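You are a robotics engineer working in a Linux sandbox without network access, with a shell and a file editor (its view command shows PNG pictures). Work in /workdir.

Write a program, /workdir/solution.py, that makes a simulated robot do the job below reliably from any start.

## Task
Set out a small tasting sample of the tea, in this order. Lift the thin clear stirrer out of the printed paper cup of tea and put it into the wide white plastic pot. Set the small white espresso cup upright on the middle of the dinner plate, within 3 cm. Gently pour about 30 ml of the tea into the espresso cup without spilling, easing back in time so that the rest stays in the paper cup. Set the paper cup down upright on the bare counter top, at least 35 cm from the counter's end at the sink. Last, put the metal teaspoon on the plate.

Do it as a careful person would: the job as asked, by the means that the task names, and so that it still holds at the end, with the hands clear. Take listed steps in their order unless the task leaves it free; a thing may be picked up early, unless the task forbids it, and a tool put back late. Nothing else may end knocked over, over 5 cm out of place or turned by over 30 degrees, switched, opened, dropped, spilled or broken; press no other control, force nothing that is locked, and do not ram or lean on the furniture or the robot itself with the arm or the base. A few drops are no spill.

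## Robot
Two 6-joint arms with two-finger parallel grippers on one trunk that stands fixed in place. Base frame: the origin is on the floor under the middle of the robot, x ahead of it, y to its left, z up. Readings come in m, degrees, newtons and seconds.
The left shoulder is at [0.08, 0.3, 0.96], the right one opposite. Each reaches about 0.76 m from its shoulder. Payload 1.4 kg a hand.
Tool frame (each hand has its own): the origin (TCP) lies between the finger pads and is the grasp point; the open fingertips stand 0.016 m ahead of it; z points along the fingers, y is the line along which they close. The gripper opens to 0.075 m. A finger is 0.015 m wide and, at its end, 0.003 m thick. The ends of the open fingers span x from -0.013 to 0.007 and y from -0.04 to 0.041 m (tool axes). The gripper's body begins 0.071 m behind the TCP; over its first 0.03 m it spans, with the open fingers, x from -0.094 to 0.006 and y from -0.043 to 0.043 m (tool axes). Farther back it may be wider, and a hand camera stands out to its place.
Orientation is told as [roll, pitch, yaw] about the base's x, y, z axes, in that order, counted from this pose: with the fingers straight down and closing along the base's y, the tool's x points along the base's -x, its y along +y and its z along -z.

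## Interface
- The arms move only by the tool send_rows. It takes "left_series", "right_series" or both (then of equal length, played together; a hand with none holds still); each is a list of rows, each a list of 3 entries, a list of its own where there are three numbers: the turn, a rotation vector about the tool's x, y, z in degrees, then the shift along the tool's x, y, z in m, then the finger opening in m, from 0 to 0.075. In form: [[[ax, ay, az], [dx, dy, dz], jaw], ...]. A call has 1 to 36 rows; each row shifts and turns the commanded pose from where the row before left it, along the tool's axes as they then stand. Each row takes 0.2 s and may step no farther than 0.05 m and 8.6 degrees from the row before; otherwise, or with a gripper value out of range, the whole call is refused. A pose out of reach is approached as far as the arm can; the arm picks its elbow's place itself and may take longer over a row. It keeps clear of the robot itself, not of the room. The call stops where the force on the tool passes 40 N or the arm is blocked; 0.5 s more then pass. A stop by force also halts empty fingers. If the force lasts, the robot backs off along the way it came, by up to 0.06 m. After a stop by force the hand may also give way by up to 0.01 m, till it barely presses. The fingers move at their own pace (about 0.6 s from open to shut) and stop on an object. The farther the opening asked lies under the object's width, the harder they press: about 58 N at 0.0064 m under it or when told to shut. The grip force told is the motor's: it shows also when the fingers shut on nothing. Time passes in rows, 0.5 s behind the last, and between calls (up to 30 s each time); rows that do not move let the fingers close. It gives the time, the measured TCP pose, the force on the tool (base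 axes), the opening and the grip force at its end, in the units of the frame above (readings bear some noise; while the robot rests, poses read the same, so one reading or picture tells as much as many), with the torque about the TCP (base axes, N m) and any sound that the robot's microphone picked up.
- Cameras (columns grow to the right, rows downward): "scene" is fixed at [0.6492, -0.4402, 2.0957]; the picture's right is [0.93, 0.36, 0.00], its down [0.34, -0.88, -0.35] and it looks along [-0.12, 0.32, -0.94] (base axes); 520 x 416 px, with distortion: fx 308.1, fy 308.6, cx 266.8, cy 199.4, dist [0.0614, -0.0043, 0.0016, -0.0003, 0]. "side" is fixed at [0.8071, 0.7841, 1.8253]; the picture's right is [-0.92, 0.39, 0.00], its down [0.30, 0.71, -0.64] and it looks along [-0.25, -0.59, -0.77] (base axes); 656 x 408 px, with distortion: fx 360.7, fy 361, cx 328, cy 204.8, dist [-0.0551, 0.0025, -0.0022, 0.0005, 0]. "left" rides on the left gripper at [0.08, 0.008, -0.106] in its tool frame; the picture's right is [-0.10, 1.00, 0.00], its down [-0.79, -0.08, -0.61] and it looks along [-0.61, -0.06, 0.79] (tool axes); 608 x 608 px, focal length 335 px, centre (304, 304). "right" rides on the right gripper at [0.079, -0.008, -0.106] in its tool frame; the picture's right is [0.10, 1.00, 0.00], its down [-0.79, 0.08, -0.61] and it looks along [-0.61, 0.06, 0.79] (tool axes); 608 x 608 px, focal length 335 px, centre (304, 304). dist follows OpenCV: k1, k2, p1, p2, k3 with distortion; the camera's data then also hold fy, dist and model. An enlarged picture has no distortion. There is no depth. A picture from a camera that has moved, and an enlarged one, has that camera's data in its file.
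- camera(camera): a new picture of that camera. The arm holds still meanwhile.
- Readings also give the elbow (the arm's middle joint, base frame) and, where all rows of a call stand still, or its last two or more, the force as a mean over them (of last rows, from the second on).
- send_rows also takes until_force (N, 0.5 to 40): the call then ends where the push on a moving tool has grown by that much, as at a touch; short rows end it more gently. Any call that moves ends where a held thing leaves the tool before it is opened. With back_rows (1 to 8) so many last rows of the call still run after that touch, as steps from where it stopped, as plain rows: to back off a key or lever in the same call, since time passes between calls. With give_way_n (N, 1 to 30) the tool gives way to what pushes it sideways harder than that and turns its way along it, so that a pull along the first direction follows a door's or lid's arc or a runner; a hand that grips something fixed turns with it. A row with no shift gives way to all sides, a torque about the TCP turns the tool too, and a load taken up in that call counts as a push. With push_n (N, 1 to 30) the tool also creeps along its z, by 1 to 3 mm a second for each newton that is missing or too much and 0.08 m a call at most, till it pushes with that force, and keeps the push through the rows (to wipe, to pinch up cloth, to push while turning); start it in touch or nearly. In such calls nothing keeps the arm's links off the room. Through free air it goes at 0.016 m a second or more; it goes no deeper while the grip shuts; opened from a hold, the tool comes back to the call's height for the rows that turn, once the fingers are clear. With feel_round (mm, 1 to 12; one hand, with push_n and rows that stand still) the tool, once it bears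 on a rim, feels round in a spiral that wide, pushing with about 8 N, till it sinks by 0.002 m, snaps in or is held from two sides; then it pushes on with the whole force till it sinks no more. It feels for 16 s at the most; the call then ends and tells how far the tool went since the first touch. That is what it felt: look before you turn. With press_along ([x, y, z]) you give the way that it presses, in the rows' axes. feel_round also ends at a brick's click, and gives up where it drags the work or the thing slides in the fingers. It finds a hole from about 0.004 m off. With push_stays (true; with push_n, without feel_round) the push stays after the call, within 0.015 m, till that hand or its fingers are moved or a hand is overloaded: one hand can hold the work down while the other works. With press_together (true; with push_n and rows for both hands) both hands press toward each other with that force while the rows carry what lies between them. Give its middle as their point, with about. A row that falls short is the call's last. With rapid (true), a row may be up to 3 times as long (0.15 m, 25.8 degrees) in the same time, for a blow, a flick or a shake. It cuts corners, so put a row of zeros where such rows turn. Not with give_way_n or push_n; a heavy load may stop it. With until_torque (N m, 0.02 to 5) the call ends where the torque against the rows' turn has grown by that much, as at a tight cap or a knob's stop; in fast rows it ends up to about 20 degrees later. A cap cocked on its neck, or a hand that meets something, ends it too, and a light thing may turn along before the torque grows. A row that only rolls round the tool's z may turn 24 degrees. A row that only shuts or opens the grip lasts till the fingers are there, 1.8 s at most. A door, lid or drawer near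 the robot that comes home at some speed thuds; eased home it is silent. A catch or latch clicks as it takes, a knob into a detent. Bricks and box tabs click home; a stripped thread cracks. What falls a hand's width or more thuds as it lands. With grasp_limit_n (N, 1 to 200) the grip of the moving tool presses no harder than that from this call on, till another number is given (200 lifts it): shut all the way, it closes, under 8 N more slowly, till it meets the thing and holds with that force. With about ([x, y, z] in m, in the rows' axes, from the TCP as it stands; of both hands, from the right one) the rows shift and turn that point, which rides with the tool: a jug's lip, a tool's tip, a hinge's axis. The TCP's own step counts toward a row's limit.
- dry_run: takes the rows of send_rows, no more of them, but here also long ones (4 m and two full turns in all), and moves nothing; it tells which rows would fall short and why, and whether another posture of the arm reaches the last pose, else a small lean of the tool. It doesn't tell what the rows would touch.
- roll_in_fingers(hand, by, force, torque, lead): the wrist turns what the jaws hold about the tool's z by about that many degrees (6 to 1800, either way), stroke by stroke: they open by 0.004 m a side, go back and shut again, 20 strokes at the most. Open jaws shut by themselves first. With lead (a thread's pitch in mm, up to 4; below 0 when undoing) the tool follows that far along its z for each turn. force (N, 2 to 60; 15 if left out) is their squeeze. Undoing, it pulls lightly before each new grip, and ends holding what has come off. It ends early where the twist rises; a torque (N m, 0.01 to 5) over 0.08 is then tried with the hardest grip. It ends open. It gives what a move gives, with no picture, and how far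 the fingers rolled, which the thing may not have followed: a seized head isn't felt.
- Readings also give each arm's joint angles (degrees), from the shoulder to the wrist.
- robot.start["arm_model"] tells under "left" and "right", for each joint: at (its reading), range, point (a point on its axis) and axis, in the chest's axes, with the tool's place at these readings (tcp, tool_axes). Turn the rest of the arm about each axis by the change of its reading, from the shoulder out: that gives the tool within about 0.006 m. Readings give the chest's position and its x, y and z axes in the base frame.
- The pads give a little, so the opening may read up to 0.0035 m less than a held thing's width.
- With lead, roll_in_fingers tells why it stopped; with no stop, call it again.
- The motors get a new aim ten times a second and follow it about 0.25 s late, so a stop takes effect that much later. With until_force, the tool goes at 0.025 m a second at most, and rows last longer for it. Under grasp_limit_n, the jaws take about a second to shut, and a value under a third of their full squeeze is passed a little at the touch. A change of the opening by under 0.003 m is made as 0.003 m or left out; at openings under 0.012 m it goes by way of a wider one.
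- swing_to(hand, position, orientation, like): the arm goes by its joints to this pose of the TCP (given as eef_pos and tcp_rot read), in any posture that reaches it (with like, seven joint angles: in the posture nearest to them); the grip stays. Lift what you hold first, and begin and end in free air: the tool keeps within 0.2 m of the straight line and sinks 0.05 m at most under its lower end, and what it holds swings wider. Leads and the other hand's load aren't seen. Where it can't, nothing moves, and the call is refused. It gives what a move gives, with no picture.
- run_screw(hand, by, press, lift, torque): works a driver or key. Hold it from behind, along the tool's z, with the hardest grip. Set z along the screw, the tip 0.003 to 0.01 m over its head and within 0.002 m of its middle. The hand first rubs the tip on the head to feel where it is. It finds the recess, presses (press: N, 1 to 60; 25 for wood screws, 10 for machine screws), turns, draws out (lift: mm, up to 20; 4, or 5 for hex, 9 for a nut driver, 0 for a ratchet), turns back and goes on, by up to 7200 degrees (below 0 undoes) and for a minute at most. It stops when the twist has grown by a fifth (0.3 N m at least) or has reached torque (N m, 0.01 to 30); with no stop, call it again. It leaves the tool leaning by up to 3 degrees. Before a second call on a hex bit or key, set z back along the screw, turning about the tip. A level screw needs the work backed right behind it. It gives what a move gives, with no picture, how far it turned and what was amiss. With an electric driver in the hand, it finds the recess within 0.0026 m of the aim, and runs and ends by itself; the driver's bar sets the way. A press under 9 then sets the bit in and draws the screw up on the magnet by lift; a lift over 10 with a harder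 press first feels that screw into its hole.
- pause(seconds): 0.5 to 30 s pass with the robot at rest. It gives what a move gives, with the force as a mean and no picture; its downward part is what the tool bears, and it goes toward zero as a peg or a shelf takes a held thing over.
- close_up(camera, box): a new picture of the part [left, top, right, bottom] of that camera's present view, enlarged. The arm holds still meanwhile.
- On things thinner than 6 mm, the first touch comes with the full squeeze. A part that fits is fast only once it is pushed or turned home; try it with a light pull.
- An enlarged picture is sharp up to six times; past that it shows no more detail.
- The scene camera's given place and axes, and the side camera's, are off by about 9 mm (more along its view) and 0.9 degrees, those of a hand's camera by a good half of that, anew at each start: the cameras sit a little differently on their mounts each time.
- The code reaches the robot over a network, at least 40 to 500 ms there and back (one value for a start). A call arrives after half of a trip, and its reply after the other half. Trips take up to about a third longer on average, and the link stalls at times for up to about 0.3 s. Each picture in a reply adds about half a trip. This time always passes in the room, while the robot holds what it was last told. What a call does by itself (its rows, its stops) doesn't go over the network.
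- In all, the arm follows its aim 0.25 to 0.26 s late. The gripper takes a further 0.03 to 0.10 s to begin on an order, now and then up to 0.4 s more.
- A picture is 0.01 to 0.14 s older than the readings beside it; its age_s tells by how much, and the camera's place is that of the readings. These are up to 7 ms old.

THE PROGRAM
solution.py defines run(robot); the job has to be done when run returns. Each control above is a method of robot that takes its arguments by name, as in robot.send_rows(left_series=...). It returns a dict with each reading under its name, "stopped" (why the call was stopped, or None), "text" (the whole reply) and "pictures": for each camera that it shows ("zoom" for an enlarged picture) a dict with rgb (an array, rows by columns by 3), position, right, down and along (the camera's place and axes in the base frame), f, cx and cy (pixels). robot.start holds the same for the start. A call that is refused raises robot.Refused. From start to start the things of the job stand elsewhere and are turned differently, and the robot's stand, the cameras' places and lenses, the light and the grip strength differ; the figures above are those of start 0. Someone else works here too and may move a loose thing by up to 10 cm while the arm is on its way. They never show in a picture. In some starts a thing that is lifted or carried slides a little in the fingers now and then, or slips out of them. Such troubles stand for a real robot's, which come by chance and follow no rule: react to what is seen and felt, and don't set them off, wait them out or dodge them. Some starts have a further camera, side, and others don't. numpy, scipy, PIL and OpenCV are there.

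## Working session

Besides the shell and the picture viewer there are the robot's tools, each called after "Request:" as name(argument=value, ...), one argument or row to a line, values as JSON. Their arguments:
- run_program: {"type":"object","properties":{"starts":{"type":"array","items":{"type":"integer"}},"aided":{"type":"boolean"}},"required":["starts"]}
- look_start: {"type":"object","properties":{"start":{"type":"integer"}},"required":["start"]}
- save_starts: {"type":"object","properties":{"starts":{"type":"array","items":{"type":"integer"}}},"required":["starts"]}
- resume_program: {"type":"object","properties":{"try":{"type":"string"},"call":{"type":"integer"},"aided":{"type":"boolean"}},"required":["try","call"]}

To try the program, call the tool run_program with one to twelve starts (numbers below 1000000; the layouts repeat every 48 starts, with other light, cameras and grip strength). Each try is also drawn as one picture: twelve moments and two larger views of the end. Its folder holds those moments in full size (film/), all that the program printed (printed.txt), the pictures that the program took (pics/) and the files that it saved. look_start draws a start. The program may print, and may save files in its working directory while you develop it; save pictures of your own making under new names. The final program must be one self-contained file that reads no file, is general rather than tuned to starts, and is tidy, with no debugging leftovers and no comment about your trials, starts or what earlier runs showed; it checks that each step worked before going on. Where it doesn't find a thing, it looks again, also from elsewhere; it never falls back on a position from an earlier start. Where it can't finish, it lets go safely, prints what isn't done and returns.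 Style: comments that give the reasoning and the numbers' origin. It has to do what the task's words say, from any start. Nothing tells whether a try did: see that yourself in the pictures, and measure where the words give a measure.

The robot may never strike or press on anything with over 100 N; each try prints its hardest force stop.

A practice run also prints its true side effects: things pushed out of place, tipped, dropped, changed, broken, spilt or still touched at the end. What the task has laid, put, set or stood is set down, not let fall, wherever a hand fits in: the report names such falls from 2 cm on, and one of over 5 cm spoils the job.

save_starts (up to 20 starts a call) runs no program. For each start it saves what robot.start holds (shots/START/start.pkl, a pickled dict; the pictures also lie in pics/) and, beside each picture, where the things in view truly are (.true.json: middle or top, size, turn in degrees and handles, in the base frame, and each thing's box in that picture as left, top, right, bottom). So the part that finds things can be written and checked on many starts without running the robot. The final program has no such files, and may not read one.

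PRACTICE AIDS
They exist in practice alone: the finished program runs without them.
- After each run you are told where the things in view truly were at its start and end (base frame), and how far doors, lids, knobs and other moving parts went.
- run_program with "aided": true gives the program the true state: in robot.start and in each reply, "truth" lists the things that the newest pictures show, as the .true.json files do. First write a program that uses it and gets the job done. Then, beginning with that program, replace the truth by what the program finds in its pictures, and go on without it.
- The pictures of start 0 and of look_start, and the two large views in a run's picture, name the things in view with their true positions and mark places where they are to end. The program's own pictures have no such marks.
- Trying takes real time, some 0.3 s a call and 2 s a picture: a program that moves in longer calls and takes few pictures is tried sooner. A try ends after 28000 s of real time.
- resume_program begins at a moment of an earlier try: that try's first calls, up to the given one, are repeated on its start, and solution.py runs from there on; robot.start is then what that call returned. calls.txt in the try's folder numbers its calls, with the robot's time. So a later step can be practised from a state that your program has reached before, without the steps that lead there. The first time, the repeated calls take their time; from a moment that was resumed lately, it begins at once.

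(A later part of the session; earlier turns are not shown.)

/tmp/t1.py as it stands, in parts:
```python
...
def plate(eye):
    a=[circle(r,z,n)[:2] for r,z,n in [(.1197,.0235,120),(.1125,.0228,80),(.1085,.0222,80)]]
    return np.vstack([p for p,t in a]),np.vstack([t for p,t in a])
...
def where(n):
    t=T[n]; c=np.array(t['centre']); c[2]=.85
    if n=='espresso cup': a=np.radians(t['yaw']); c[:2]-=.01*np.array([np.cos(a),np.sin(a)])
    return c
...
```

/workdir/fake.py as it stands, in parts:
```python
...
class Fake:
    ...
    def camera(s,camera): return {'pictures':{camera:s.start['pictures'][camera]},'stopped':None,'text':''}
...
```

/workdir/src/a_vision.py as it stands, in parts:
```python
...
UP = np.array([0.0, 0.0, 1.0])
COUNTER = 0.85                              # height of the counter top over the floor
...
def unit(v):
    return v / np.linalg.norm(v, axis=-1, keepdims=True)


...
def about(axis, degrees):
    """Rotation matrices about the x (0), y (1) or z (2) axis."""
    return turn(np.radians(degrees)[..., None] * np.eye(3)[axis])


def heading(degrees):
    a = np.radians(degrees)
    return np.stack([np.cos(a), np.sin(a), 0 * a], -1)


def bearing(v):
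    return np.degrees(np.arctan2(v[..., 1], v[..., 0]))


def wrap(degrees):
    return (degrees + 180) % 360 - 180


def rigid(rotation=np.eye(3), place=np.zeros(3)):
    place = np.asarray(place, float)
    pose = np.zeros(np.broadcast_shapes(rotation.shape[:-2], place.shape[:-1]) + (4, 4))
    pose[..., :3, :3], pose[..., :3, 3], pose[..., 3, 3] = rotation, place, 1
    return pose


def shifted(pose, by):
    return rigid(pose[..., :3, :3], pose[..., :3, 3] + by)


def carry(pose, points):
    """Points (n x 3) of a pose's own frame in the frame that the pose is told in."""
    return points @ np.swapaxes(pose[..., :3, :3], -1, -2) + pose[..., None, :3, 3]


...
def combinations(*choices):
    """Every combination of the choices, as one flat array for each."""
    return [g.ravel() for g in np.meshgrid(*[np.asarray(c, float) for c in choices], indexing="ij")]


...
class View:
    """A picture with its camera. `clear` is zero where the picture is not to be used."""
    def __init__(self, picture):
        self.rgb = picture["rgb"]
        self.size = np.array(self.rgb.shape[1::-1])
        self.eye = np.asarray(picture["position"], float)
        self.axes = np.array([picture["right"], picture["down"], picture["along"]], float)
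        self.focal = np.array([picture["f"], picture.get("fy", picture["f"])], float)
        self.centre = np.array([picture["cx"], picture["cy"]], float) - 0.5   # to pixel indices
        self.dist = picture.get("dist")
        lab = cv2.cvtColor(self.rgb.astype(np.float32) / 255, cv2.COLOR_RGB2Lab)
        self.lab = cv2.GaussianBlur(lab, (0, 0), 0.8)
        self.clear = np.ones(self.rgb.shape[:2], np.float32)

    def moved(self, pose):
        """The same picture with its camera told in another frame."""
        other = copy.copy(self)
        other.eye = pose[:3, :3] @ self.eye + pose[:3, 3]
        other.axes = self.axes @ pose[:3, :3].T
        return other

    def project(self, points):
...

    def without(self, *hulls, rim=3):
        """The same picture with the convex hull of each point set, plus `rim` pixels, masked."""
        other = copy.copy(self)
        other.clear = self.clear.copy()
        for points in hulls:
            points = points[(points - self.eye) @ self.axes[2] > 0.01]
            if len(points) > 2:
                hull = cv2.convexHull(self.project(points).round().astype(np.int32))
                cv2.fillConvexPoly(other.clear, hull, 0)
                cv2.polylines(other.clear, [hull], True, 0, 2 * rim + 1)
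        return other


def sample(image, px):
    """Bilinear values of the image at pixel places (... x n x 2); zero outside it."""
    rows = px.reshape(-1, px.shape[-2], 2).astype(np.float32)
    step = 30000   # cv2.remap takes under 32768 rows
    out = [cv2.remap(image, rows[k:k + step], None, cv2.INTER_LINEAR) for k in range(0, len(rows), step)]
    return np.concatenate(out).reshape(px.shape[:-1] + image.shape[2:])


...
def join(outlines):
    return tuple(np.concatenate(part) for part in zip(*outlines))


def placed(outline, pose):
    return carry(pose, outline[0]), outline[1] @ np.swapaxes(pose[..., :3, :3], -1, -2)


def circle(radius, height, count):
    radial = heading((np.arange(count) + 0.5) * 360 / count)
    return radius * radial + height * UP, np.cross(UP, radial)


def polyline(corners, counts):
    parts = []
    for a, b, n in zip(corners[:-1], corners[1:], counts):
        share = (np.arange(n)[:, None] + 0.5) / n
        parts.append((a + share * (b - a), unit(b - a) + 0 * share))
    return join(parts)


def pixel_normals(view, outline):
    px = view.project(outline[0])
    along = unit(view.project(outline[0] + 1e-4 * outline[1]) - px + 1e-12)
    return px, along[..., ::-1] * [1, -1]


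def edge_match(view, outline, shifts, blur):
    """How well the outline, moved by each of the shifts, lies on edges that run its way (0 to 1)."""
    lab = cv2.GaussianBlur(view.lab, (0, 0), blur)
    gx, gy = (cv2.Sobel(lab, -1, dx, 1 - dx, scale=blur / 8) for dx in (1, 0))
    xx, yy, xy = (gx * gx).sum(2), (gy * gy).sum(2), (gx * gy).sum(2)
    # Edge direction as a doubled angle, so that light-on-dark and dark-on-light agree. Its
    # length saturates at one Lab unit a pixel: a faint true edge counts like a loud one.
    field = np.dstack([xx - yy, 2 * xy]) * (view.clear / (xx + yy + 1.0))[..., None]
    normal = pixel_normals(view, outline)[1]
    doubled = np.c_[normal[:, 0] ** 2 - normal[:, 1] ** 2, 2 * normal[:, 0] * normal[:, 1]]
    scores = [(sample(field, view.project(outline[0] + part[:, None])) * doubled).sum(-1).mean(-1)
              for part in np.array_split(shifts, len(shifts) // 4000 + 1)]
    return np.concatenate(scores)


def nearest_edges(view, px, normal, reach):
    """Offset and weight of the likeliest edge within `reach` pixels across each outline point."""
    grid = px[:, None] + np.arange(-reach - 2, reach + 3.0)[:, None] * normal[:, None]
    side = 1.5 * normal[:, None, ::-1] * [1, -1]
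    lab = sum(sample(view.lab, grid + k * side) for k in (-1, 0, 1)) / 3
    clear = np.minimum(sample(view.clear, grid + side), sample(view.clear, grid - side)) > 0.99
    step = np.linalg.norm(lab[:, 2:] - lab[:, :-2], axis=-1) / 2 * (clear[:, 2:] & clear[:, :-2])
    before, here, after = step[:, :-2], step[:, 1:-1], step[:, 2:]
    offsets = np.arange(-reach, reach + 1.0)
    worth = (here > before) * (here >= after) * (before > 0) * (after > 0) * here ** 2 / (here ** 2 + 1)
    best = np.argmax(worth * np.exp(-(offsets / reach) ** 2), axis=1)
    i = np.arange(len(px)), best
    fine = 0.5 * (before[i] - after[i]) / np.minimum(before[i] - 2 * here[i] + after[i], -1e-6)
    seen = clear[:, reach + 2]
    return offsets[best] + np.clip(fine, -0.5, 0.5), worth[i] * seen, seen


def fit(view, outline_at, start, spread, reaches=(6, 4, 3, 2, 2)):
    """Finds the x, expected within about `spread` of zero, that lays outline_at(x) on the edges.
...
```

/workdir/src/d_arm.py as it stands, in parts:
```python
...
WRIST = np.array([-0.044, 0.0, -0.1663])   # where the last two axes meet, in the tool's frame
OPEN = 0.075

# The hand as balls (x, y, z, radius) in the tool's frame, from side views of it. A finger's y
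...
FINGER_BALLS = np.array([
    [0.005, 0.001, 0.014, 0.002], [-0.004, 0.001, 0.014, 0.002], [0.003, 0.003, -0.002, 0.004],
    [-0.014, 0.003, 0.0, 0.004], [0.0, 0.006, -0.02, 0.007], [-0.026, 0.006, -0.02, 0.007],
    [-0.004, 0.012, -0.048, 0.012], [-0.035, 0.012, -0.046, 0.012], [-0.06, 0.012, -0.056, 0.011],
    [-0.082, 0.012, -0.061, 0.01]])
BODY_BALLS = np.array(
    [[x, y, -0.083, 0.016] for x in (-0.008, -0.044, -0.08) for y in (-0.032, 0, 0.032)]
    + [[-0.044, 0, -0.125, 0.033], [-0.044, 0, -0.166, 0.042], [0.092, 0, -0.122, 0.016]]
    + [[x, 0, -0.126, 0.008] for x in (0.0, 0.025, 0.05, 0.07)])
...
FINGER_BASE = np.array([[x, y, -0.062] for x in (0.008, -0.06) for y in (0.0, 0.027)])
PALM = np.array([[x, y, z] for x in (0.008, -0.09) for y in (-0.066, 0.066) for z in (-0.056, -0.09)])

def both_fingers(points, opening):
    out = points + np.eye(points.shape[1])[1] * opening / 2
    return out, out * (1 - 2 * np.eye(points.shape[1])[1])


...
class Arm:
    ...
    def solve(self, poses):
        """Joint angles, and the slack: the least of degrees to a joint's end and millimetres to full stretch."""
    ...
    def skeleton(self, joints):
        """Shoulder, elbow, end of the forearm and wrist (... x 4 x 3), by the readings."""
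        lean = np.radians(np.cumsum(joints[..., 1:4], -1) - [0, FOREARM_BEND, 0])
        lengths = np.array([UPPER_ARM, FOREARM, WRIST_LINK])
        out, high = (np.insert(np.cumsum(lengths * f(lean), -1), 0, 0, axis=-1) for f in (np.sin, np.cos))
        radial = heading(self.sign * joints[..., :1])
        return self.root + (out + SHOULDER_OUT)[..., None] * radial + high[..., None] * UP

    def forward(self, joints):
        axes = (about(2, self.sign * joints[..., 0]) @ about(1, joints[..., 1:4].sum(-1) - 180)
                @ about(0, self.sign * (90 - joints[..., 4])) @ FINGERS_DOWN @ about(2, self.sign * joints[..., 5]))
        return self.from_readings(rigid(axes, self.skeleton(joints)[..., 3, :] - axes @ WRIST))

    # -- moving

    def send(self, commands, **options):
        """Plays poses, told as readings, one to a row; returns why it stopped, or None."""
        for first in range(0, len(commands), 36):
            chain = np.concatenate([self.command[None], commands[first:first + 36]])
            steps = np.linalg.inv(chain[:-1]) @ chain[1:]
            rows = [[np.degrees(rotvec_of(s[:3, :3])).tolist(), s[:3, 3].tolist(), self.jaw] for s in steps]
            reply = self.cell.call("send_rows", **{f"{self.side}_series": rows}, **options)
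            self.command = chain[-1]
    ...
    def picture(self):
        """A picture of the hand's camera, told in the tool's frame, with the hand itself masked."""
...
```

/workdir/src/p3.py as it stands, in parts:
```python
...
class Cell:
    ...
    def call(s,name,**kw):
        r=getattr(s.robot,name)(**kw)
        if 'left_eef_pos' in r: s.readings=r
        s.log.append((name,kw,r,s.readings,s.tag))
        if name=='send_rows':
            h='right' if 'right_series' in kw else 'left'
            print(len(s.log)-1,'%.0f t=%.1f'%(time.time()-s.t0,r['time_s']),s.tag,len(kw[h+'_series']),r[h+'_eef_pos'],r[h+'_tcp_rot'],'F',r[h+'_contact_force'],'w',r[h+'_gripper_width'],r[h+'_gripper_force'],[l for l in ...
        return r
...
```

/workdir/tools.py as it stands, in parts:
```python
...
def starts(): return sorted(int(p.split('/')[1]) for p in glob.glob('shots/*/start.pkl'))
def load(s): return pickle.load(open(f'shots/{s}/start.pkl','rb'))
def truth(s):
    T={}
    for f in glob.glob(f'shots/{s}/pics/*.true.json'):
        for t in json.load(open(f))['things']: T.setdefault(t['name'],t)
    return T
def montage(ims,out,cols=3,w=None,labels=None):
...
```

View /workdir/pics/m.jpg

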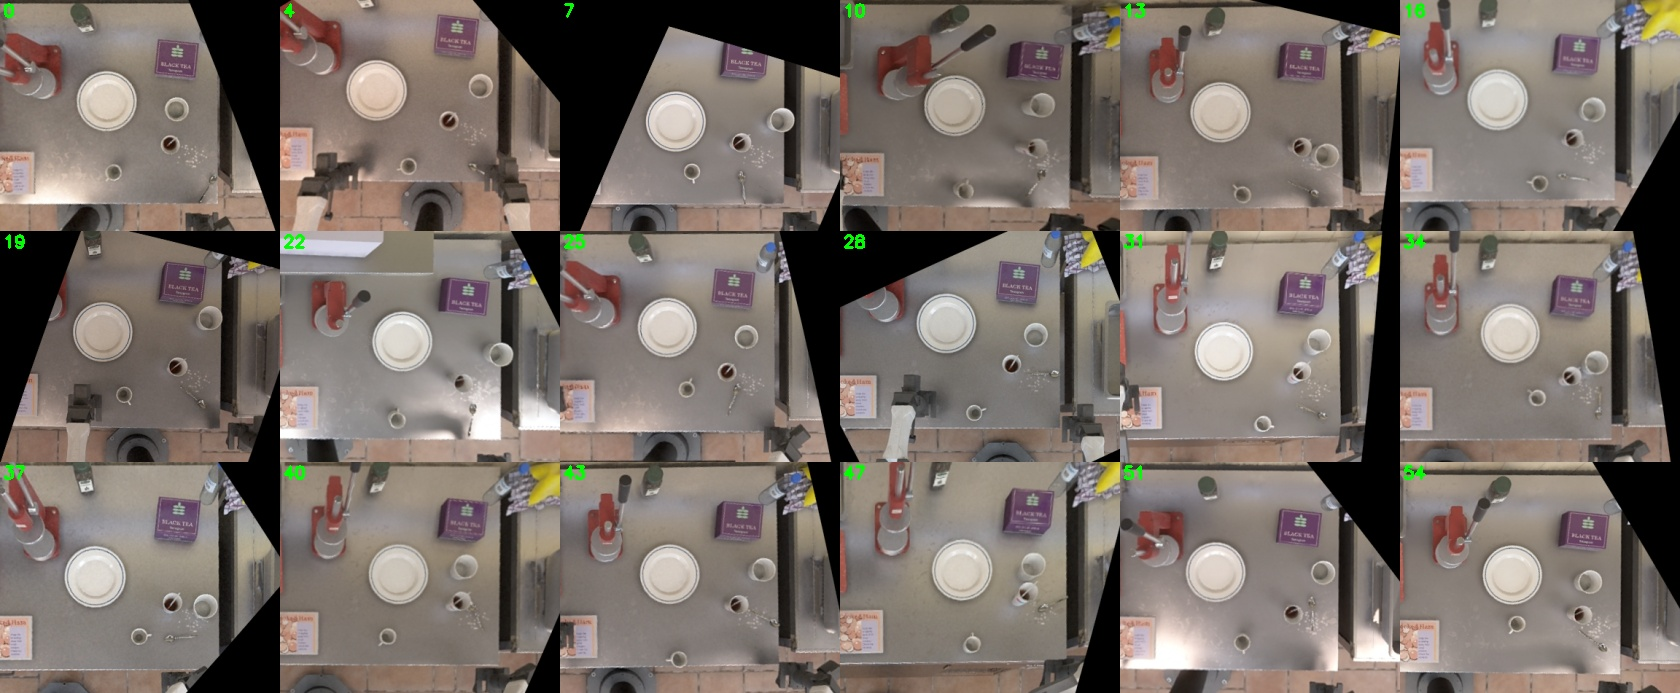

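```bash
cd /workdir && python - <<'E'
import re
s=open('src/a_vision.py').read()
old=s[s.index('def edge_match('):s.index('def nearest_edges(')]
new='''def doubled(v):
    """Directions as doubled angles, so that light-on-dark and dark-on-light edges agree."""
    return np.stack([v[..., 0] ** 2 - v[..., 1] ** 2, 2 * v[..., 0] * v[..., 1]], -1)


def edge_field(view, blur):
    """The edges' doubled directions. Their length saturates at about one Lab unit a pixel,
    so a faint true edge counts like a loud one."""
    lab = cv2.GaussianBlur(view.lab, (0, 0), blur)
    slope = np.stack([cv2.Sobel(lab, -1, dx, 1 - dx, scale=blur / 8) for dx in (1, 0)], -1)
    return doubled(slope).sum(2) * (view.clear / ((slope ** 2).sum((2, 3)) + 1.0))[..., None]


def agreement(view, field, outline):
    """How well each point of the outline lies on an edge that runs its way (-1 to 1)."""
    px, normal = pixel_normals(view, outline)
    return (sample(field, px) * doubled(normal)).sum(-1)


def edge_match(view, outline, shifts, blur):
    """The mean agreement of the outline when moved by each of the (small) shifts."""
    field, across = edge_field(view, blur), doubled(pixel_normals(view, outline)[1])
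    scores = [(sample(field, view.project(outline[0] + part[:, None])) * across).sum(-1).mean(-1)
              for part in np.array_split(shifts, len(shifts) // 4000 + 1)]
    return np.concatenate(scores)


'''
s=s.replace(old,new)
s=s.replace('''def pixel_normals(''','''def band(line, half_width, eye):
    """The two edges of a thin rod along the outline `line`, as seen from `eye`."""
    points, along = line
    side = half_width * unit(np.cross(along, eye - points))
    return np.concatenate([points + side, points - side], -2), np.concatenate([along, along], -2)


def pixel_normals(''')
s=s.replace('''    def without(self''','''    def on_level(self, px, height):
        """Where the rays through these pixels of an undistorted picture meet a level plane."""
        rays = np.insert((px - self.centre) / self.focal, 2, 1, axis=-1) @ self.axes
        return self.eye + rays * (height - self.eye[2]) / rays[..., 2:]

    def without(self''')
open('src/a_vision.py','w').write(s)
E
cat > src/b_things.py <<'E'


# ---------------------------------------------------------------------------- the things
# Shapes were measured in enlarged pictures and agree with the things' overall sizes to 1 mm.
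# A thing's own frame has its origin under its middle, z up; `pose` is where it is believed to be.

class Thing:
    name, pose = "", None
    radius = 0.0      # of the circle that it fills on the counter
    turns = (0.0,)    # the turns about z that a search has to try
    hull = None       # points whose convex hull encloses it

    @property
    def place(self):
        return self.pose[:3, 3]

    def outline(self, eye):
        """Its edges in its own frame, as seen from `eye` in that frame."""
        raise NotImplementedError

    def edges(self, eye, pose=None):
        """Its edges in the room, as seen from `eye`."""
        pose = self.pose if pose is None else pose
        return placed(self.outline(pose[:3, :3].T @ (eye - pose[:3, 3])), pose)

    def sign(self):
        """Edges that look the same from every side, for searching the whole counter."""
        return self.outline(UP)

    def posts(self):
        """Upright cylinders (x, y, radius, top) that enclose it where it stands."""
        return [(x, y, 0.006, z) for x, y, z in carry(self.pose, self.hull)]


class Vessel(Thing):
    """A round vessel; `profile` lists (outer radius, height) from its foot to its rim."""

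    def __init__(self, name, profile, wall, floor):
        self.name, self.profile, self.wall, self.floor = name, np.array(profile), wall, floor
        self.radius, self.height = self.profile[-1]
        heights = np.linspace(0, self.height, 9)
        self.hull = np.vstack([circle(self.inside(z) + wall, z, 16)[0] for z in heights])

    def inside(self, height):
        return np.interp(height, self.profile[:, 1], self.profile[:, 0]) - self.wall

    def holds(self, level, tilt=0.0):
        """Millilitres under a level surface that meets the wall's low side at this height."""
        z, step = np.linspace(self.floor, level, 400, retstep=True)
        r = self.inside(z)
        # Each slice is wet beyond a chord, whose distance from the axis shrinks toward the floor.
        chord = np.clip((self.inside(level) - (level - z) / np.tan(np.radians(tilt) + 1e-9)) / r, -1, 1)
        return 1e6 * step * (r * r * (np.arccos(chord) - chord * np.sqrt(1 - chord ** 2))).sum()

    def tilt_that_leaves(self, millilitres):
        tilts = np.arange(85.0, 0, -1)
        return np.interp(millilitres, [self.holds(self.height, t) for t in tilts], tilts)

    def outline(self, eye):
        steps = np.diff(self.profile, axis=0)
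        normals = np.vstack([[0, -1], unit(np.c_[steps[:, 1], -steps[:, 0]]), [0, 1]])
        parts = []
        for k, (r, z) in enumerate(self.profile):
            points, along = circle(r, z, int(r / 0.0005))   # a point every 3 mm
            out = np.cross(along, UP)
            below, above = (((n[0] * out + n[1] * UP) * (eye - points)).sum(1) > 0 for n in normals[k:k + 2])
            if k == len(steps):
                # On the near side the rim shows against the inside, so its inner edge is the clear one.
                points = points - self.wall * out * (below & above)[:, None]
                shows = below | above
            else:
                shows = below != above
                parts += self.flanks(eye, k, normals[k + 1])
            parts.append((points[shows], along[shows]))
        return join(parts)

    def flanks(self, eye, k, normal):
        """The two lines along which the view grazes the wall between rings k and k + 1."""
        (r0, z0), (r1, z1) = self.profile[k:k + 2]
        cos = (normal[0] * r0 - normal[1] * (eye[2] - z0)) / (normal[0] * np.hypot(*eye[:2]) + 1e-9)
        if abs(cos) >= 1:
            return []
        lines = [np.array([r0 * out + z0 * UP, r1 * out + z1 * UP])
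                 for out in heading(bearing(eye) + np.array([1, -1]) * np.degrees(np.arccos(cos)))]
        return [polyline(ends, [int(np.linalg.norm(np.cross(ends[1] - ends[0], unit(eye))) / 0.003) + 1])
                for ends in lines]

    def sign(self):
        return circle(self.radius, self.height, 72)

    def shows(self, points, eye):
        """Which points in or over it can be seen from an eye above."""
        at_rim = points + (eye - points) * (self.place[2] + self.height - points[..., 2:]) / (eye - points)[..., 2:]
        through_mouth = np.linalg.norm((at_rim - self.place)[..., :2], axis=-1) < self.inside(self.height) - 0.0015
        return through_mouth | (points[..., 2] > self.place[2] + self.height)

    def posts(self):
        return [(*self.place[:2], self.radius, self.place[2] + self.height)]


class EspressoCup(Vessel):
    """Its handle, 7 mm thick, lies along its own x and reaches 51 mm from the axis."""
    handle = polyline(np.array([[0.033, 0, 0.0455], [0.042, 0, 0.0465], [0.0475, 0, 0.039],
                                [0.0455, 0, 0.027], [0.037, 0, 0.02]]), [6, 5, 4, 3])

    def __init__(self):
        super().__init__("espresso cup", [(0.0176, 0), (0.0278, 0.0204), (0.0308, 0.0556)], 0.0034, 0.004)

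    def posts(self):
        return super().posts() + [(*(self.place + out * self.pose[:3, 0])[:2], 0.005, self.place[2] + 0.05)
                                  for out in (0.036, 0.046)]


class Plate(Thing):
    name, radius, height = "dinner plate", 0.12, 0.024
    floor = 0.005   # height of its flat middle
    hull = circle(radius, 0.02, 24)[0]

    def outline(self, eye):
        """Its edge and both sides of the blue line."""
        return join([circle(0.1197, 0.0201, 120), circle(0.1113, 0.0195, 70), circle(0.1073, 0.0191, 70)])

    def surface(self, points):
        """How high it stands under these points: flat out to 72 mm, then a step up to the border."""
        out = np.linalg.norm((points - self.place)[..., :2], axis=-1)
        return COUNTER + np.interp(out, [0.072, 0.088, 0.12, 0.13], [self.floor, 0.017, 0.023, 0])

    def posts(self):
        return []


class Spoon(Thing):
    """140 mm long with its bowl toward its own x; the handle arches up to the neck."""
    name, radius, turns = "teaspoon", 0.02, np.arange(0, 360, 6.0)
    side = np.array([[-0.07, 0.002, 0.003], [-0.066, 0.0045, 0.003], [-0.045, 0.0045, 0.002],
                     [-0.02, 0.0037, 0.007], [0.0, 0.003, 0.011], [0.022, 0.0023, 0.013]])
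    bowl = heading(np.arange(-160, 161, 20.0)) @ [[0.0225, 0, -0.002], [0, 0.0145, 0], [0, 0, 0]] + [0.0475, 0, 0.0095]
    hull = np.vstack([side, side * [1, -1, 1], bowl[::2], [[0.0475, 0, 0.0]]])

    def outline(self, eye):
        return join([polyline(self.side * [1, y, 1], [1, 7, 8, 7, 7]) for y in (1, -1)]
                    + [polyline(self.bowl, [2] * 16)])


class Stirrer(Thing):
    """A strip 115 x 6 x 2 mm. Its origin is its foot, its z runs along it, its y lies level."""
    name, length = "stirrer", 0.115
    hull = np.linspace(0, length, 13)[:, None] * UP
    line = polyline(hull[[0, -1]], [40])

    def outline(self, eye):
        return band(self.line, 0.002, eye)
E
cat > src/d_survey.py <<'E'


# ---------------------------------------------------------------------------- the survey

def peaks(chart, thing, count):
    """The poses at which the thing's sign best fits a view from straight above."""
    field, (points, along) = edge_field(chart, 1.0), thing.sign()
    level = COUNTER + points[:, 2].mean()
    below_eye = np.array([*chart.eye[:2], COUNTER])
    best, best_turn = np.full(field.shape[:2], -1.0), np.zeros(field.shape[:2])
    for angle in thing.turns:
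        px, normal = pixel_normals(chart, placed((points, along), rigid(about(2, angle), below_eye)))
        px = (px - chart.centre).round().astype(int)
        half = np.abs(px).max()
        stencil = np.zeros((2 * half + 1, 2 * half + 1, 2), np.float32)
        np.add.at(stencil, (px[:, 1] + half, px[:, 0] + half), doubled(normal) / len(px))
        score = sum(cv2.filter2D(field[..., k], -1, stencil[..., k], borderType=cv2.BORDER_CONSTANT) for k in (0, 1))
        best_turn[score > best] = angle
        best = np.maximum(best, score)
    found = []
    for _ in range(count):
        row, column = np.unravel_index(best.argmax(), best.shape)
        x, y, _ = chart.on_level(np.array([column, row]), level)
        found.append((best[row, column], rigid(about(2, best_turn[row, column]), [x, y, COUNTER])))
        cv2.circle(best, (int(column), int(row)), int(0.03 * chart.focal[0] / (chart.eye[2] - level)), -1.0, -1)
    return found


def from_above(views, low, high, pixel):
    """Merges pictures from one eye into a view straight down on a rectangle of the counter."""
    eye = views[0].eye
    x, y = np.meshgrid(np.arange(high[0], low[0], -pixel), np.arange(high[1], low[1], -pixel), indexing="ij")
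    ground = np.dstack([x, y, np.full_like(x, COUNTER)])
    colour, weight = 0, 1e-9
    for view in views:
        px = view.project(ground)
        # Each picture fades out toward its border, so that no seam passes for an edge.
        fade = np.clip(np.minimum(px, view.size - 1 - px).min(-1), 0, 30) * (sample(view.clear, px) + 1e-6)
        colour, weight = colour + sample(view.rgb, px) * fade[..., None], weight + fade
    chart = View({"rgb": (colour / weight[..., None]).astype(np.float32), "position": eye, "right": [0, -1, 0],
                  "down": [-1, 0, 0], "along": -UP, "f": (eye[2] - COUNTER) / pixel,
                  "cx": (high[1] - eye[1]) / pixel + 0.5, "cy": (high[0] - eye[0]) / pixel + 0.5})
    chart.clear = cv2.erode((weight > 0.5).astype(np.float32), np.ones((7, 7)))
    chart.ground = ground
    return chart
E
cat > t.py <<'E'
import pickle,sys,json,numpy as np,cv2,glob,time
from tools import *
exec(open('src/a_vision.py').read()+open('src/b_things.py').read()+open('src/d_survey.py').read())
TH=[Plate(),Vessel('deli pot',[(.036,0),(.0452,.0615)],.0025,.003),Vessel('paper cup',[(.0234,0),(.0348,.0884)],.0008,.004),EspressoCup(),Spoon()]
t0=time.time();bad=0
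for s in starts():
    v=View(load(s)['pictures']['scene']); T=truth(s)
    ch=from_above([v],(.2,-.95),(1.0,.7),.0025); out=[]
    for t in TH:
        if t.name not in T: out.append('-'); continue
        P=peaks(ch,t,8); d=[np.linalg.norm(p[:2,3]-T[t.name]['centre'][:2]) for _,p in P]; k=[i for i,x in enumerate(d) if x<.055]
        out.append('%d(%.2f/%.2f)'%(k[0],P[k[0]][0],P[1 if k[0]==0 else 0][0]) if k else 'MISS')
    if any(o[0] not in '0' for o in out): print(s,*out)
print(time.time()-t0)
E
python t.py
```

```text
0 0(0.88/0.51) 0(0.95/0.50) 1(0.81/0.92) 2(0.78/0.93) MISS
1 0(0.89/0.49) 0(0.84/0.52) 1(0.78/0.78) 0(0.83/0.63) MISS
3 0(0.82/0.52) 0(0.86/0.53) 1(0.75/0.84) 1(0.81/0.90) MISS
4 0(0.86/0.49) 0(0.89/0.56) 1(0.82/0.87) 2(0.79/0.93) MISS
5 0(0.79/0.54) 0(0.86/0.52) 1(0.83/0.83) 2(0.73/0.92) MISS
6 0(0.85/0.49) 0(0.81/0.53) 0(0.79/0.78) 0(0.89/0.72) MISS
7 0(0.92/0.51) 0(0.92/0.54) 1(0.80/0.82) 0(0.88/0.86) MISS
8 0(0.84/0.45) 0(0.88/0.53) 1(0.84/0.84) 1(0.87/0.89) MISS
9 0(0.84/0.48) 0(0.85/0.51) 1(0.74/0.81) 0(0.91/0.65) MISS
10 0(0.82/0.53) 0(0.82/0.50) 0(0.62/0.55) 0(0.67/0.59) MISS
11 0(0.85/0.54) 0(0.83/0.56) 1(0.81/0.83) 0(0.84/0.67) MISS
12 0(0.80/0.51) 0(0.83/0.53) 2(0.70/0.81) 2(0.72/0.83) MISS
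13 0(0.87/0.53) 0(0.86/0.57) 0(0.84/0.74) 0(0.82/0.77) MISS
14 0(0.85/0.52) 0(0.90/0.50) 1(0.78/0.85) 0(0.84/0.79) MISS
15 0(0.85/0.49) 0(0.89/0.47) 0(0.79/0.75) 2(0.77/0.89) MISS
16 0(0.80/0.50) 0(0.85/0.51) 2(0.68/0.83) 1(0.79/0.80) MISS
17 0(0.85/0.50) 0(0.84/0.52) 1(0.70/0.79) 0(0.85/0.64) MISS
18 0(0.81/0.41) 0(0.83/0.58) 0(0.77/0.68) 0(0.81/0.69) MISS
19 0(0.90/0.43) 0(0.88/0.52) 0(0.85/0.81) 0(0.83/0.82) MISS
20 0(0.87/0.52) 0(0.82/0.57) 3(0.58/0.74) 0(0.83/0.78) MISS
21 0(0.90/0.50) 0(0.84/0.50) 0(0.82/0.74) 0(0.85/0.70) MISS
22 0(0.88/0.55) 0(0.88/0.51) 0(0.77/0.74) 0(0.75/0.71) MISS
23 0(0.88/0.55) 0(0.89/0.59) 2(0.60/0.82) 1(0.82/0.84) MISS
24 0(0.84/0.53) 0(0.87/0.48) 1(0.75/0.78) 0(0.83/0.74) MISS
25 0(0.88/0.50) 0(0.94/0.50) 1(0.78/0.88) 1(0.83/0.95) MISS
26 0(0.86/0.52) 0(0.87/0.52) 2(0.69/0.77) 1(0.80/0.81) MISS
27 0(0.80/0.51) 0(0.89/0.53) 1(0.71/0.76) 1(0.71/0.75) MISS
28 0(0.93/0.50) 0(0.91/0.53) 1(0.87/0.90) 2(0.86/0.93) MISS
29 0(0.79/0.49) 0(0.85/0.49) 1(0.78/0.83) 0(0.78/0.78) MISS
30 0(0.91/0.48) 0(0.85/0.52) 0(0.83/0.79) 0(0.89/0.76) MISS
31 0(0.88/0.53) 0(0.84/0.54) 0(0.81/0.77) 0(0.85/0.63) MISS
32 0(0.90/0.51) 0(0.86/0.51) 1(0.85/0.90) 0(0.94/0.91) MISS
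33 0(0.91/0.55) 0(0.91/0.51) 2(0.74/0.81) 1(0.77/0.83) MISS
34 0(0.83/0.44) 0(0.85/0.56) 1(0.76/0.85) 0(0.84/0.68) MISS
35 0(0.87/0.50) 0(0.88/0.53) 1(0.75/0.81) 0(0.86/0.75) MISS
36 0(0.94/0.50) 0(0.91/0.59) 1(0.87/0.89) 0(0.91/0.85) MISS
37 0(0.90/0.56) 0(0.89/0.49) 1(0.81/0.87) 2(0.82/0.88) MISS
38 0(0.95/0.53) 0(0.94/0.54) 1(0.89/0.91) 2(0.87/0.93) MISS
39 0(0.84/0.56) 0(0.80/0.50) 0(0.81/0.75) 1(0.76/0.76) MISS
40 0(0.83/0.46) 0(0.86/0.52) 2(0.66/0.79) 0(0.86/0.71) MISS
41 0(0.87/0.49) 0(0.88/0.50) 2(0.72/0.74) 0(0.87/0.75) MISS
42 0(0.88/0.52) 0(0.85/0.52) 1(0.81/0.82) 0(0.83/0.73) MISS
43 0(0.91/0.52) 0(0.85/0.49) 0(0.77/0.70) 0(0.79/0.74) MISS
44 0(0.88/0.50) 0(0.88/0.52) 0(0.86/0.82) 1(0.80/0.88) MISS
45 0(0.90/0.56) 0(0.91/0.50) 1(0.80/0.82) 0(0.87/0.75) MISS
47 0(0.86/0.52) 0(0.84/0.53) 1(0.75/0.81) 0(0.84/0.68) MISS
48 0(0.87/0.56) 0(0.89/0.52) 1(0.76/0.77) 0(0.87/0.81) MISS
49 0(0.82/0.48) 0(0.85/0.51) 1(0.70/0.74) 0(0.82/0.74) MISS
51 0(0.89/0.53) 0(0.91/0.48) 1(0.72/0.86) 1(0.80/0.94) MISS
52 0(0.91/0.51) 0(0.90/0.57) 0(0.87/0.85) 0(0.86/0.85) MISS
53 0(0.89/0.55) 0(0.88/0.53) 2(0.71/0.79) 0(0.86/0.85) MISS
54 0(0.91/0.51) 0(0.88/0.52) 2(0.74/0.78) 0(0.89/0.80) MISS
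55 0(0.94/0.51) 0(0.90/0.54) 0(0.82/0.78) 0(0.89/0.71) MISS
56 0(0.92/0.47) 0(0.87/0.51) 0(0.84/0.80) 0(0.89/0.83) MISS
57 0(0.85/0.49) 0(0.87/0.56) 1(0.76/0.77) 0(0.86/0.69) MISS
59 0(0.88/0.51) 0(0.90/0.53) 1(0.77/0.79) 1(0.74/0.81) MISS
105.38710427284241
```

```bash
cd /workdir && cat > t.py <<'E'
import pickle,sys,json,numpy as np,cv2,glob,time
from tools import *
exec(open('src/a_vision.py').read()+open('src/b_things.py').read()+open('src/d_survey.py').read())
sp=Spoon(); t0=time.time(); ims=[]
pix=.0025
def sten(ang):
    H=36; g=np.arange(H,-H-1,-1)*pix; X,Y=np.meshgrid(g,g,indexing='ij'); c,s=np.cos(np.radians(ang)),np.sin(np.radians(ang)); u,w=c*X+s*Y,-s*X+c*Y
    bowl=((u-.0475)/.0225)**2+(w/.0145)**2<1; h1=(abs(w)<.0035)&(u>-.068)&(u<-.025); h2=(abs(w)<.003)&(u>-.025)&(u<.022)
    near=(((u-.0475)/.030)**2+(w/.022)**2<1)|((abs(w)<.011)&(u>-.078)&(u<.03)); far=(((u-.0475)/.042)**2+(w/.034)**2<1)|((abs(w)<.023)&(u>-.09)&(u<.03))
    return [(m/m.sum()).astype(np.float32) for m in (bowl,h1|h2,far&~near)]
ST=[(a,sten(a)) for a in np.arange(0,360,7.5)]
for s in starts():
    v=View(load(s)['pictures']['scene']); T=truth(s)
    if 'teaspoon' not in T: print(s,'-',end=' | '); continue
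    ch=from_above([v],(.2,-.95),(.9,.4),pix)
    bg=cv2.cvtColor(cv2.medianBlur(ch.rgb.astype(np.uint8),21).astype(np.float32)/255,cv2.COLOR_RGB2Lab)
    d=np.linalg.norm((ch.lab-bg)*[1,1.5,1.5],axis=-1).astype(np.float32); r=d*d/(d*d+9)*ch.clear+(1-ch.clear)*.5
    best=np.full(r.shape,-1.); ba=best*0
    for a,(b,h,o) in ST:
        B,Hh,O=(cv2.filter2D(r,-1,m) for m in (b,h,o)); sc=np.sqrt(np.maximum(B-O,0)*np.maximum(Hh-O,0))-.5*O; ba[sc>best]=a; best=np.maximum(best,sc)
    res=[]
    for k in range(8):
        i=np.unravel_index(best.argmax(),best.shape); res.append((best[i],ch.ground[i],ba[i])); cv2.circle(best,(int(i[1]),int(i[0])),12,-1.,-1)
    k=[i for i,x in enumerate(res) if np.linalg.norm(x[1][:2]-T['teaspoon']['centre'][:2])<.055]
    print(s,'%d(%.2f/%.2f) %d'%(k[0],res[k[0]][0],res[k[0]==0][0],wrap(res[k[0]][2]-T['teaspoon']['yaw'])) if k else 'MISS',end=' | ')
    if not k or k[0]>0:
        u=ch.project(np.array(T['teaspoon']['centre'])).astype(int); ims.append(cv2.getRectSubPix(ch.rgb[:,:,::-1].astype(np.uint8),(90,90),tuple(map(float,u))))
print(time.time()-t0)
montage(ims,'pics/m.jpg',8,180)
E
python t.py
```

```text
0 MISS | 1 0(0.50/0.47) -2 | 3 MISS | 4 MISS | 5 4(0.37/0.45) 0 | 6 0(0.51/0.49) 0 | 7 MISS | 8 0(0.49/0.48) 5 | 9 MISS | 10 6(0.42/0.51) -7 | 11 MISS | 12 MISS | 13 MISS | 14 6(0.40/0.43) 1 | 15 7(0.31/0.44) 0 | 16 0(0.55/0.46) 0 | 17 0(0.47/0.45) -3 | 18 MISS | 19 0(0.42/0.39) -4 | 20 MISS | 21 MISS | 22 MISS | 23 MISS | 24 3(0.36/0.43) -2 | 25 0(0.49/0.45) -2 | 26 5(0.36/0.45) -1 | 27 2(0.35/0.41) -1 | 28 0(0.45/0.42) 4 | 29 4(0.46/0.58) 1 | 30 0(0.60/0.58) -1 | 31 1(0.49/0.51) -2 | 32 0(0.52/0.42) 0 | 33 MISS | 34 0(0.52/0.43) 0 | 35 0(0.39/0.37) 1 | 36 0(0.53/0.44) 1 | 37 0(0.40/0.33) 0 | 38 MISS | 39 MISS | 40 MISS | 41 0(0.39/0.31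) -2 | 42 MISS | 43 MISS | 44 MISS | 45 MISS | 47 MISS | 48 MISS | 49 4(0.41/0.47) 5 | 51 MISS | 52 MISS | 53 MISS | 54 0(0.49/0.45) 0 | 55 MISS | 56 0(0.38/0.38) 5 | 57 MISS | 59 MISS | 59.41792821884155
```

```bash
cd /workdir && git mv 2>/dev/null; mv src/d_arm.py src/c_arm.py && python - <<'E'
s=open('src/d_survey.py').read()
s+='''

def counter_edges(chart, plate):
    """The x of the counter's front edge and the y of its end at the sink."""
    xs, ys = chart.ground[:, 0, 0], chart.ground[0, :, 1]
    # The end is the first dark gap to the right of the plate; a median along it passes over the things.
    rows = np.abs(xs - plate.place[0] + 0.08) < 0.2
    light = np.ma.median(np.ma.array(chart.lab[rows, :, 0], mask=chart.clear[rows] < 1), axis=0).filled(0)
    beside = ys < plate.place[1] - plate.radius - 0.01
    dark = beside & (light < 0.62 * np.median(light[beside][:40]))
    end = ys[dark.argmax() if dark.any() else -1]
    # The front is the first long straight edge between the plate and the robot.
    columns = (ys > end + 0.03) & (ys < end + 0.75)
    crosswise = -edge_field(chart, 1.2)[:, columns, 0]
    crosswise = cv2.dilate(crosswise, np.ones((3, 1))).sum(1) / (chart.clear[:, columns].sum(1) + 20)
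    line = (xs < plate.place[0] - plate.radius - 0.01) & (crosswise > 0.45)
    return xs[line.argmax() if line.any() else -1], end


def bare_room(chart, front, end):
    """For each point of the chart, the radius of plain steel-grey counter around it."""
    lab = cv2.GaussianBlur(chart.lab, (0, 0), 1.2)
    slope = np.sqrt(sum((cv2.Sobel(lab, -1, dx, 1 - dx, scale=1 / 8) ** 2).sum(2) for dx in (0, 1)))
    x, y = chart.ground[..., 0], chart.ground[..., 1]
    on_top = (x > front) & (y > end) & (chart.clear > 0)
    grey = np.median(lab[on_top & (x < front + 0.3) & (y < end + 0.7)], axis=0)
    # Stains and glare change by under 1.5 Lab units a pixel, the edges of things by more.
    plain = on_top & (slope < 1.5) & (np.linalg.norm((lab - grey)[..., 1:], axis=-1) < 10)
    room = cv2.distanceTransform(np.pad(plain, 1).astype(np.uint8), cv2.DIST_L2, 5)[1:-1, 1:-1] * (x[0, 0] - x[1, 0])
    # Plain patches on other things are cut off from the largest one, which is the counter.
    _, patch = cv2.connectedComponents((room > 0.01).astype(np.uint8))
    return room * (patch == np.bincount(patch[patch > 0], minlength=2).argmax())


def tea_level(view, vessel):
    """Height of the tea's edge on the inner wall, or None if the vessel shows no tea."""
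    levels = np.arange(vessel.floor + 0.001, vessel.height - 0.002, 0.0002)[:, None, None]
    out = heading(np.arange(0, 360, 3.0))
    edge = vessel.place + vessel.inside(levels) * out + levels * UP
    wet, dry = (sample(view.lab, view.project(edge + side * out)) for side in (-0.0009, 0.0009))
    shows = vessel.shows(edge, view.eye) * sample(view.clear, view.project(edge))
    darkening = ((dry - wet)[..., 0] * shows).sum(1) / (shows.sum(1) + 10)
    best = darkening.argmax()
    return levels[best].item() if darkening[best] > 5 else None


def leaning_stirrer(view, vessel):
    """The likeliest pose of a stirrer with its foot on the vessel's floor and its shaft on the
    rim, and how well that lies on the picture's edges (0 to 1)."""
    lean, askew, back = combinations(np.arange(0, 360, 1.5), np.arange(-30, 31, 6), [1, 0.6, 0.2, -0.3])
    foot = (vessel.place + (vessel.floor + 0.001) * UP
            - (back * (vessel.inside(vessel.floor) - 0.003))[:, None] * heading(lean + askew))
    axis = unit(vessel.place + vessel.height * UP + (vessel.inside(vessel.height) - 0.002) * heading(lean) - foot)
    lengths = np.arange(0.015, Stirrer.length + 0.012, 0.003)
    points = foot[:, None] + lengths[:, None] * axis[:, None]
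    field, line = edge_field(view, 0.7), (points, axis[:, None] + 0 * points)
    # It looks 2 to 6 mm wide as it is twisted. Past its top the edges have to end.
    weight = np.tile(vessel.shows(points, view.eye) * np.where(lengths < Stirrer.length, 1, -0.5), 2)
    match = np.max([(agreement(view, field, band(line, half, view.eye)) * weight).sum(1)
                    for half in (0.0012, 0.002, 0.003)], axis=0) / (np.maximum(weight, 0).sum(1) + 8)
    best = np.argmax(match - 0.03 * (1 - back) - 0.03 * (askew / 30) ** 2)   # it mostly slides right across
    slant = np.degrees(np.arccos(axis[best, 2]))
    return rigid(about(2, bearing(axis[best])) @ about(1, slant), foot[best]), match[best]


def handle_bearing(view, cup):
    """Which way the espresso cup's handle points."""
    angles = np.arange(0, 360, 2.0)
    handles = band(placed(cup.handle, rigid(about(2, angles), cup.place)), 0.0033, view.eye)
    rim = carry(cup.pose, circle(cup.radius, cup.height, 24)[0])
    return angles[agreement(view, edge_field(view.without(rim, rim=1), 0.8), handles).mean(1).argmax()]


class Overhead:
    """The scene camera. What it shows is the map; each arm finds its own place in that map."""

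    def __init__(self, cell):
        self.cell = cell
        self.lens = View(cell.robot.start["pictures"]["scene"])
        self.correction = np.eye(4)

    def prepared(self, picture):
        view = View(picture).moved(self.correction)
        for arm in self.cell.arms:
            for *middle, radius in arm.balls(arm.pose, arm.jaw, arm.grip):
                size = view.focal[0] * (radius + 0.004) / np.linalg.norm(middle - view.eye)
                cv2.circle(view.clear, view.project(np.array(middle)).round().astype(int).tolist(), int(size), 0, -1)
        return view

    def enlarge(self, middle, zoom):
        half = self.lens.size / zoom / 2
        middle = np.clip(middle, half, self.lens.size - half)
        box = np.r_[middle - half, middle + half].round().astype(int).tolist()
        return self.prepared(self.cell.call("close_up", camera="scene", box=box)["pictures"]["zoom"])

    def close_up(self, place, across=0.2):
        """The sharpest picture that shows this much around the place."""
        span = self.lens.focal[0] * across / np.linalg.norm(place - self.lens.eye)
        return self.enlarge(self.lens.project(place), min(6.0, self.lens.size[1] / span))

    def chart(self):
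        """All that the arms can reach, from one plain picture."""
        view = self.prepared(self.cell.call("camera", camera="scene")["pictures"]["scene"])
        return from_above([view], (0.15, -1.0), (1.0, 0.8), 0.0025)

    def fine_chart(self, low, high, pixel=0.0011):
        """A rectangle of the counter, pieced together from as many enlargements as it takes."""
        ground = np.stack(combinations(*np.linspace(low, high, 25).T, [COUNTER]), 1)
        px = self.lens.project(ground)
        px = px[((px > 0) & (px < self.lens.size)).all(1)]
        zoom = np.clip((self.lens.eye[2] - COUNTER) / self.lens.focal[0] / pixel, 1, 6)
        counts = np.ceil(np.ptp(px, axis=0) / (0.9 * self.lens.size / zoom))
        cell_size = np.ptp(px, axis=0) / counts + 1e-6
        tiles = np.unique((px - px.min(0)) // cell_size, axis=0)
        return from_above([self.enlarge(px.min(0) + (t + 0.5) * cell_size, zoom) for t in tiles], low, high, pixel)

    def examine(self, thing, guess, view=None):
        """Fits the thing to a close-up, within 15 mm of the guess. Returns its pose, the share
        of its edges that were found there, and the close-up."""
        view = view or self.close_up(guess[:3, 3] + 0.03 * UP, 2 * thing.radius + 0.06)
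        can_turn = len(thing.turns) > 1
        shifts, tries = np.stack(combinations(*[np.arange(-15, 16) * 0.001] * 2, [0]), 1), []
        for angle in np.arange(-6.0, 7, 2) if can_turn else [0.0]:
            turned = guess @ rigid(about(2, angle))
            match = edge_match(view, thing.edges(view.eye, turned), shifts, 1.0)
            tries.append((match.max(), shifted(turned, shifts[match.argmax()])))
        near = max(tries, key=lambda t: t[0])[1]

        def pose_at(x):
            return rigid(near[:3, :3] @ about(2, x[2]), near[:3, 3] + [x[0], x[1], 0])

        own = placed(thing.edges(view.eye, near), np.linalg.inv(near))
        x, found, _ = fit(view, lambda x: placed(own, pose_at(x)), np.zeros(3),
                          [0.005, 0.005, 3 if can_turn else 1e-3], (3, 2, 2))
        return pose_at(x), found.mean(), view

    def gauge(self, plate, view):
        """The camera's given height is off by a centimetre or two; the plate's size in a close-up tells."""
        outline = plate.edges(view.eye)
        ray = (plate.place - view.eye) / (plate.place - view.eye)[2]
        x, _, _ = fit(view, lambda x: (outline[0] + [x[0], x[1], 0] + x[2] * ray, outline[1]),
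                      np.zeros(3), [0.005, 0.005, 0.02], (4, 3, 2, 2))
        self.correction = rigid(place=-x[2] * ray) @ self.correction
        plate.pose = shifted(plate.pose, [x[0], x[1], 0])
'''
open('src/d_survey.py','w').write(s)
s=open('src/c_arm.py').read()
s=s.replace("for z in (-0.056, -0.09)])","for z in (-0.063, -0.09)])")
s=s.replace('''    # -- moving
''','''    def balls(self, poses, opening, grips=None, load=None):
        """Balls (... x n x 4) that stand for the hand, its load and the arm's links at these poses."""
        own = np.vstack([*both_fingers(FINGER_BALLS, opening), BODY_BALLS])
        bones = self.skeleton(self.solve(poses)[0]) + self.offset
        links = [bones[..., k, :] + share * (bones[..., k + 1, :] - bones[..., k, :])
                 for k, count in enumerate((5, 5, 2)) for share in np.arange(count) / count]
        middles, radii = [carry(poses, own[:, :3]), np.stack(links, -2)], [own[:, 3], [LINK_RADIUS] * len(links)]
        if grips is not None:
            hull = (load or self.load).hull
            middles, radii = middles + [carry(poses @ grips, hull)], radii + [[0.001] * len(hull)]
        middles = np.concatenate(middles, -2)
        return np.concatenate([middles, np.concatenate(radii)[:, None] + 0 * middles[..., :1]], -1)

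    # -- moving
''')
s=s.replace("OPEN = 0.075\n","LINK_RADIUS, OPEN = 0.04, 0.075\n")
open('src/c_arm.py','w').write(s)
E
cat > t.py <<'E'
import pickle,sys,json,numpy as np,cv2,glob,time
from tools import *
exec(open('src/a_vision.py').read()+open('src/b_things.py').read()+open('src/d_survey.py').read())
pl=Plate(); ims=[]; E=[]
for s in starts():
    v=View(load(s)['pictures']['scene']); T=truth(s)
    ch=from_above([v],(.15,-1),(1.0,.8),.0025); pl.pose=peaks(ch,pl,1)[0][1]; err=pl.place-T['dinner plate']['centre']
    f,e=counter_edges(ch,pl); c=np.array(T['paper cup']['centre'])+err; E.append((s,round(1000*(f-c[0])),round(1000*(e-c[1]))))
    r=bare_room(ch,f,e); im=ch.rgb[:,:,::-1].astype(np.uint8).copy(); im[(r>.055),1]+=50
    j=int((.8-e)/.0025); ims.append(im[:,max(j-400,0):max(j-400,0)+430])
print(E)
montage(ims[::4],'pics/m.jpg',5,320)
E
rm pics/m.jpg; python t.py
```

```text
[(0, -241, -207), (1, -237, -199), (3, -240, -204), (4, -248, -206), (5, -239, -209), (6, -229, -193), (7, -243, -205), (8, -238, -202), (9, -243, -206), (10, -245, -214), (11, -239, -208), (12, -245, -204), (13, -244, -205), (14, -246, -203), (15, -238, -200), (16, -243, -200), (17, -242, -203), (18, -229, -195), (19, -243, -198), (20, -244, -202), (21, -237, -202), (22, -243, -202), (23, -248, -205), (24, -243, -206), (25, -234, -214), (26, -239, -202), (27, -240, -197), (28, -240, -218), (29, -241, -200), (30, -236, -198), (31, -225, -195), (32, -255, -218), (33, -238, -190), (34, -232, -192), (35, -240, -202), (36, -236, -200), (37, -244, -210), (38, -240, -200), (39, -243, -200), (40, -237, -197), (41, -233, -190), (42, -241, -203), (43, -240, -199), (44, -242, -201), (45, -241, -200), (47, -244, -205), (48, -242, -200), (49, -237, -197), (51, -242, -199), (52, -246, -195), (53, -244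, -200), (54, -242, -200), (55, -237, -202), (56, -237, -197), (57, -239, -209), (59, -241, -200)]
```

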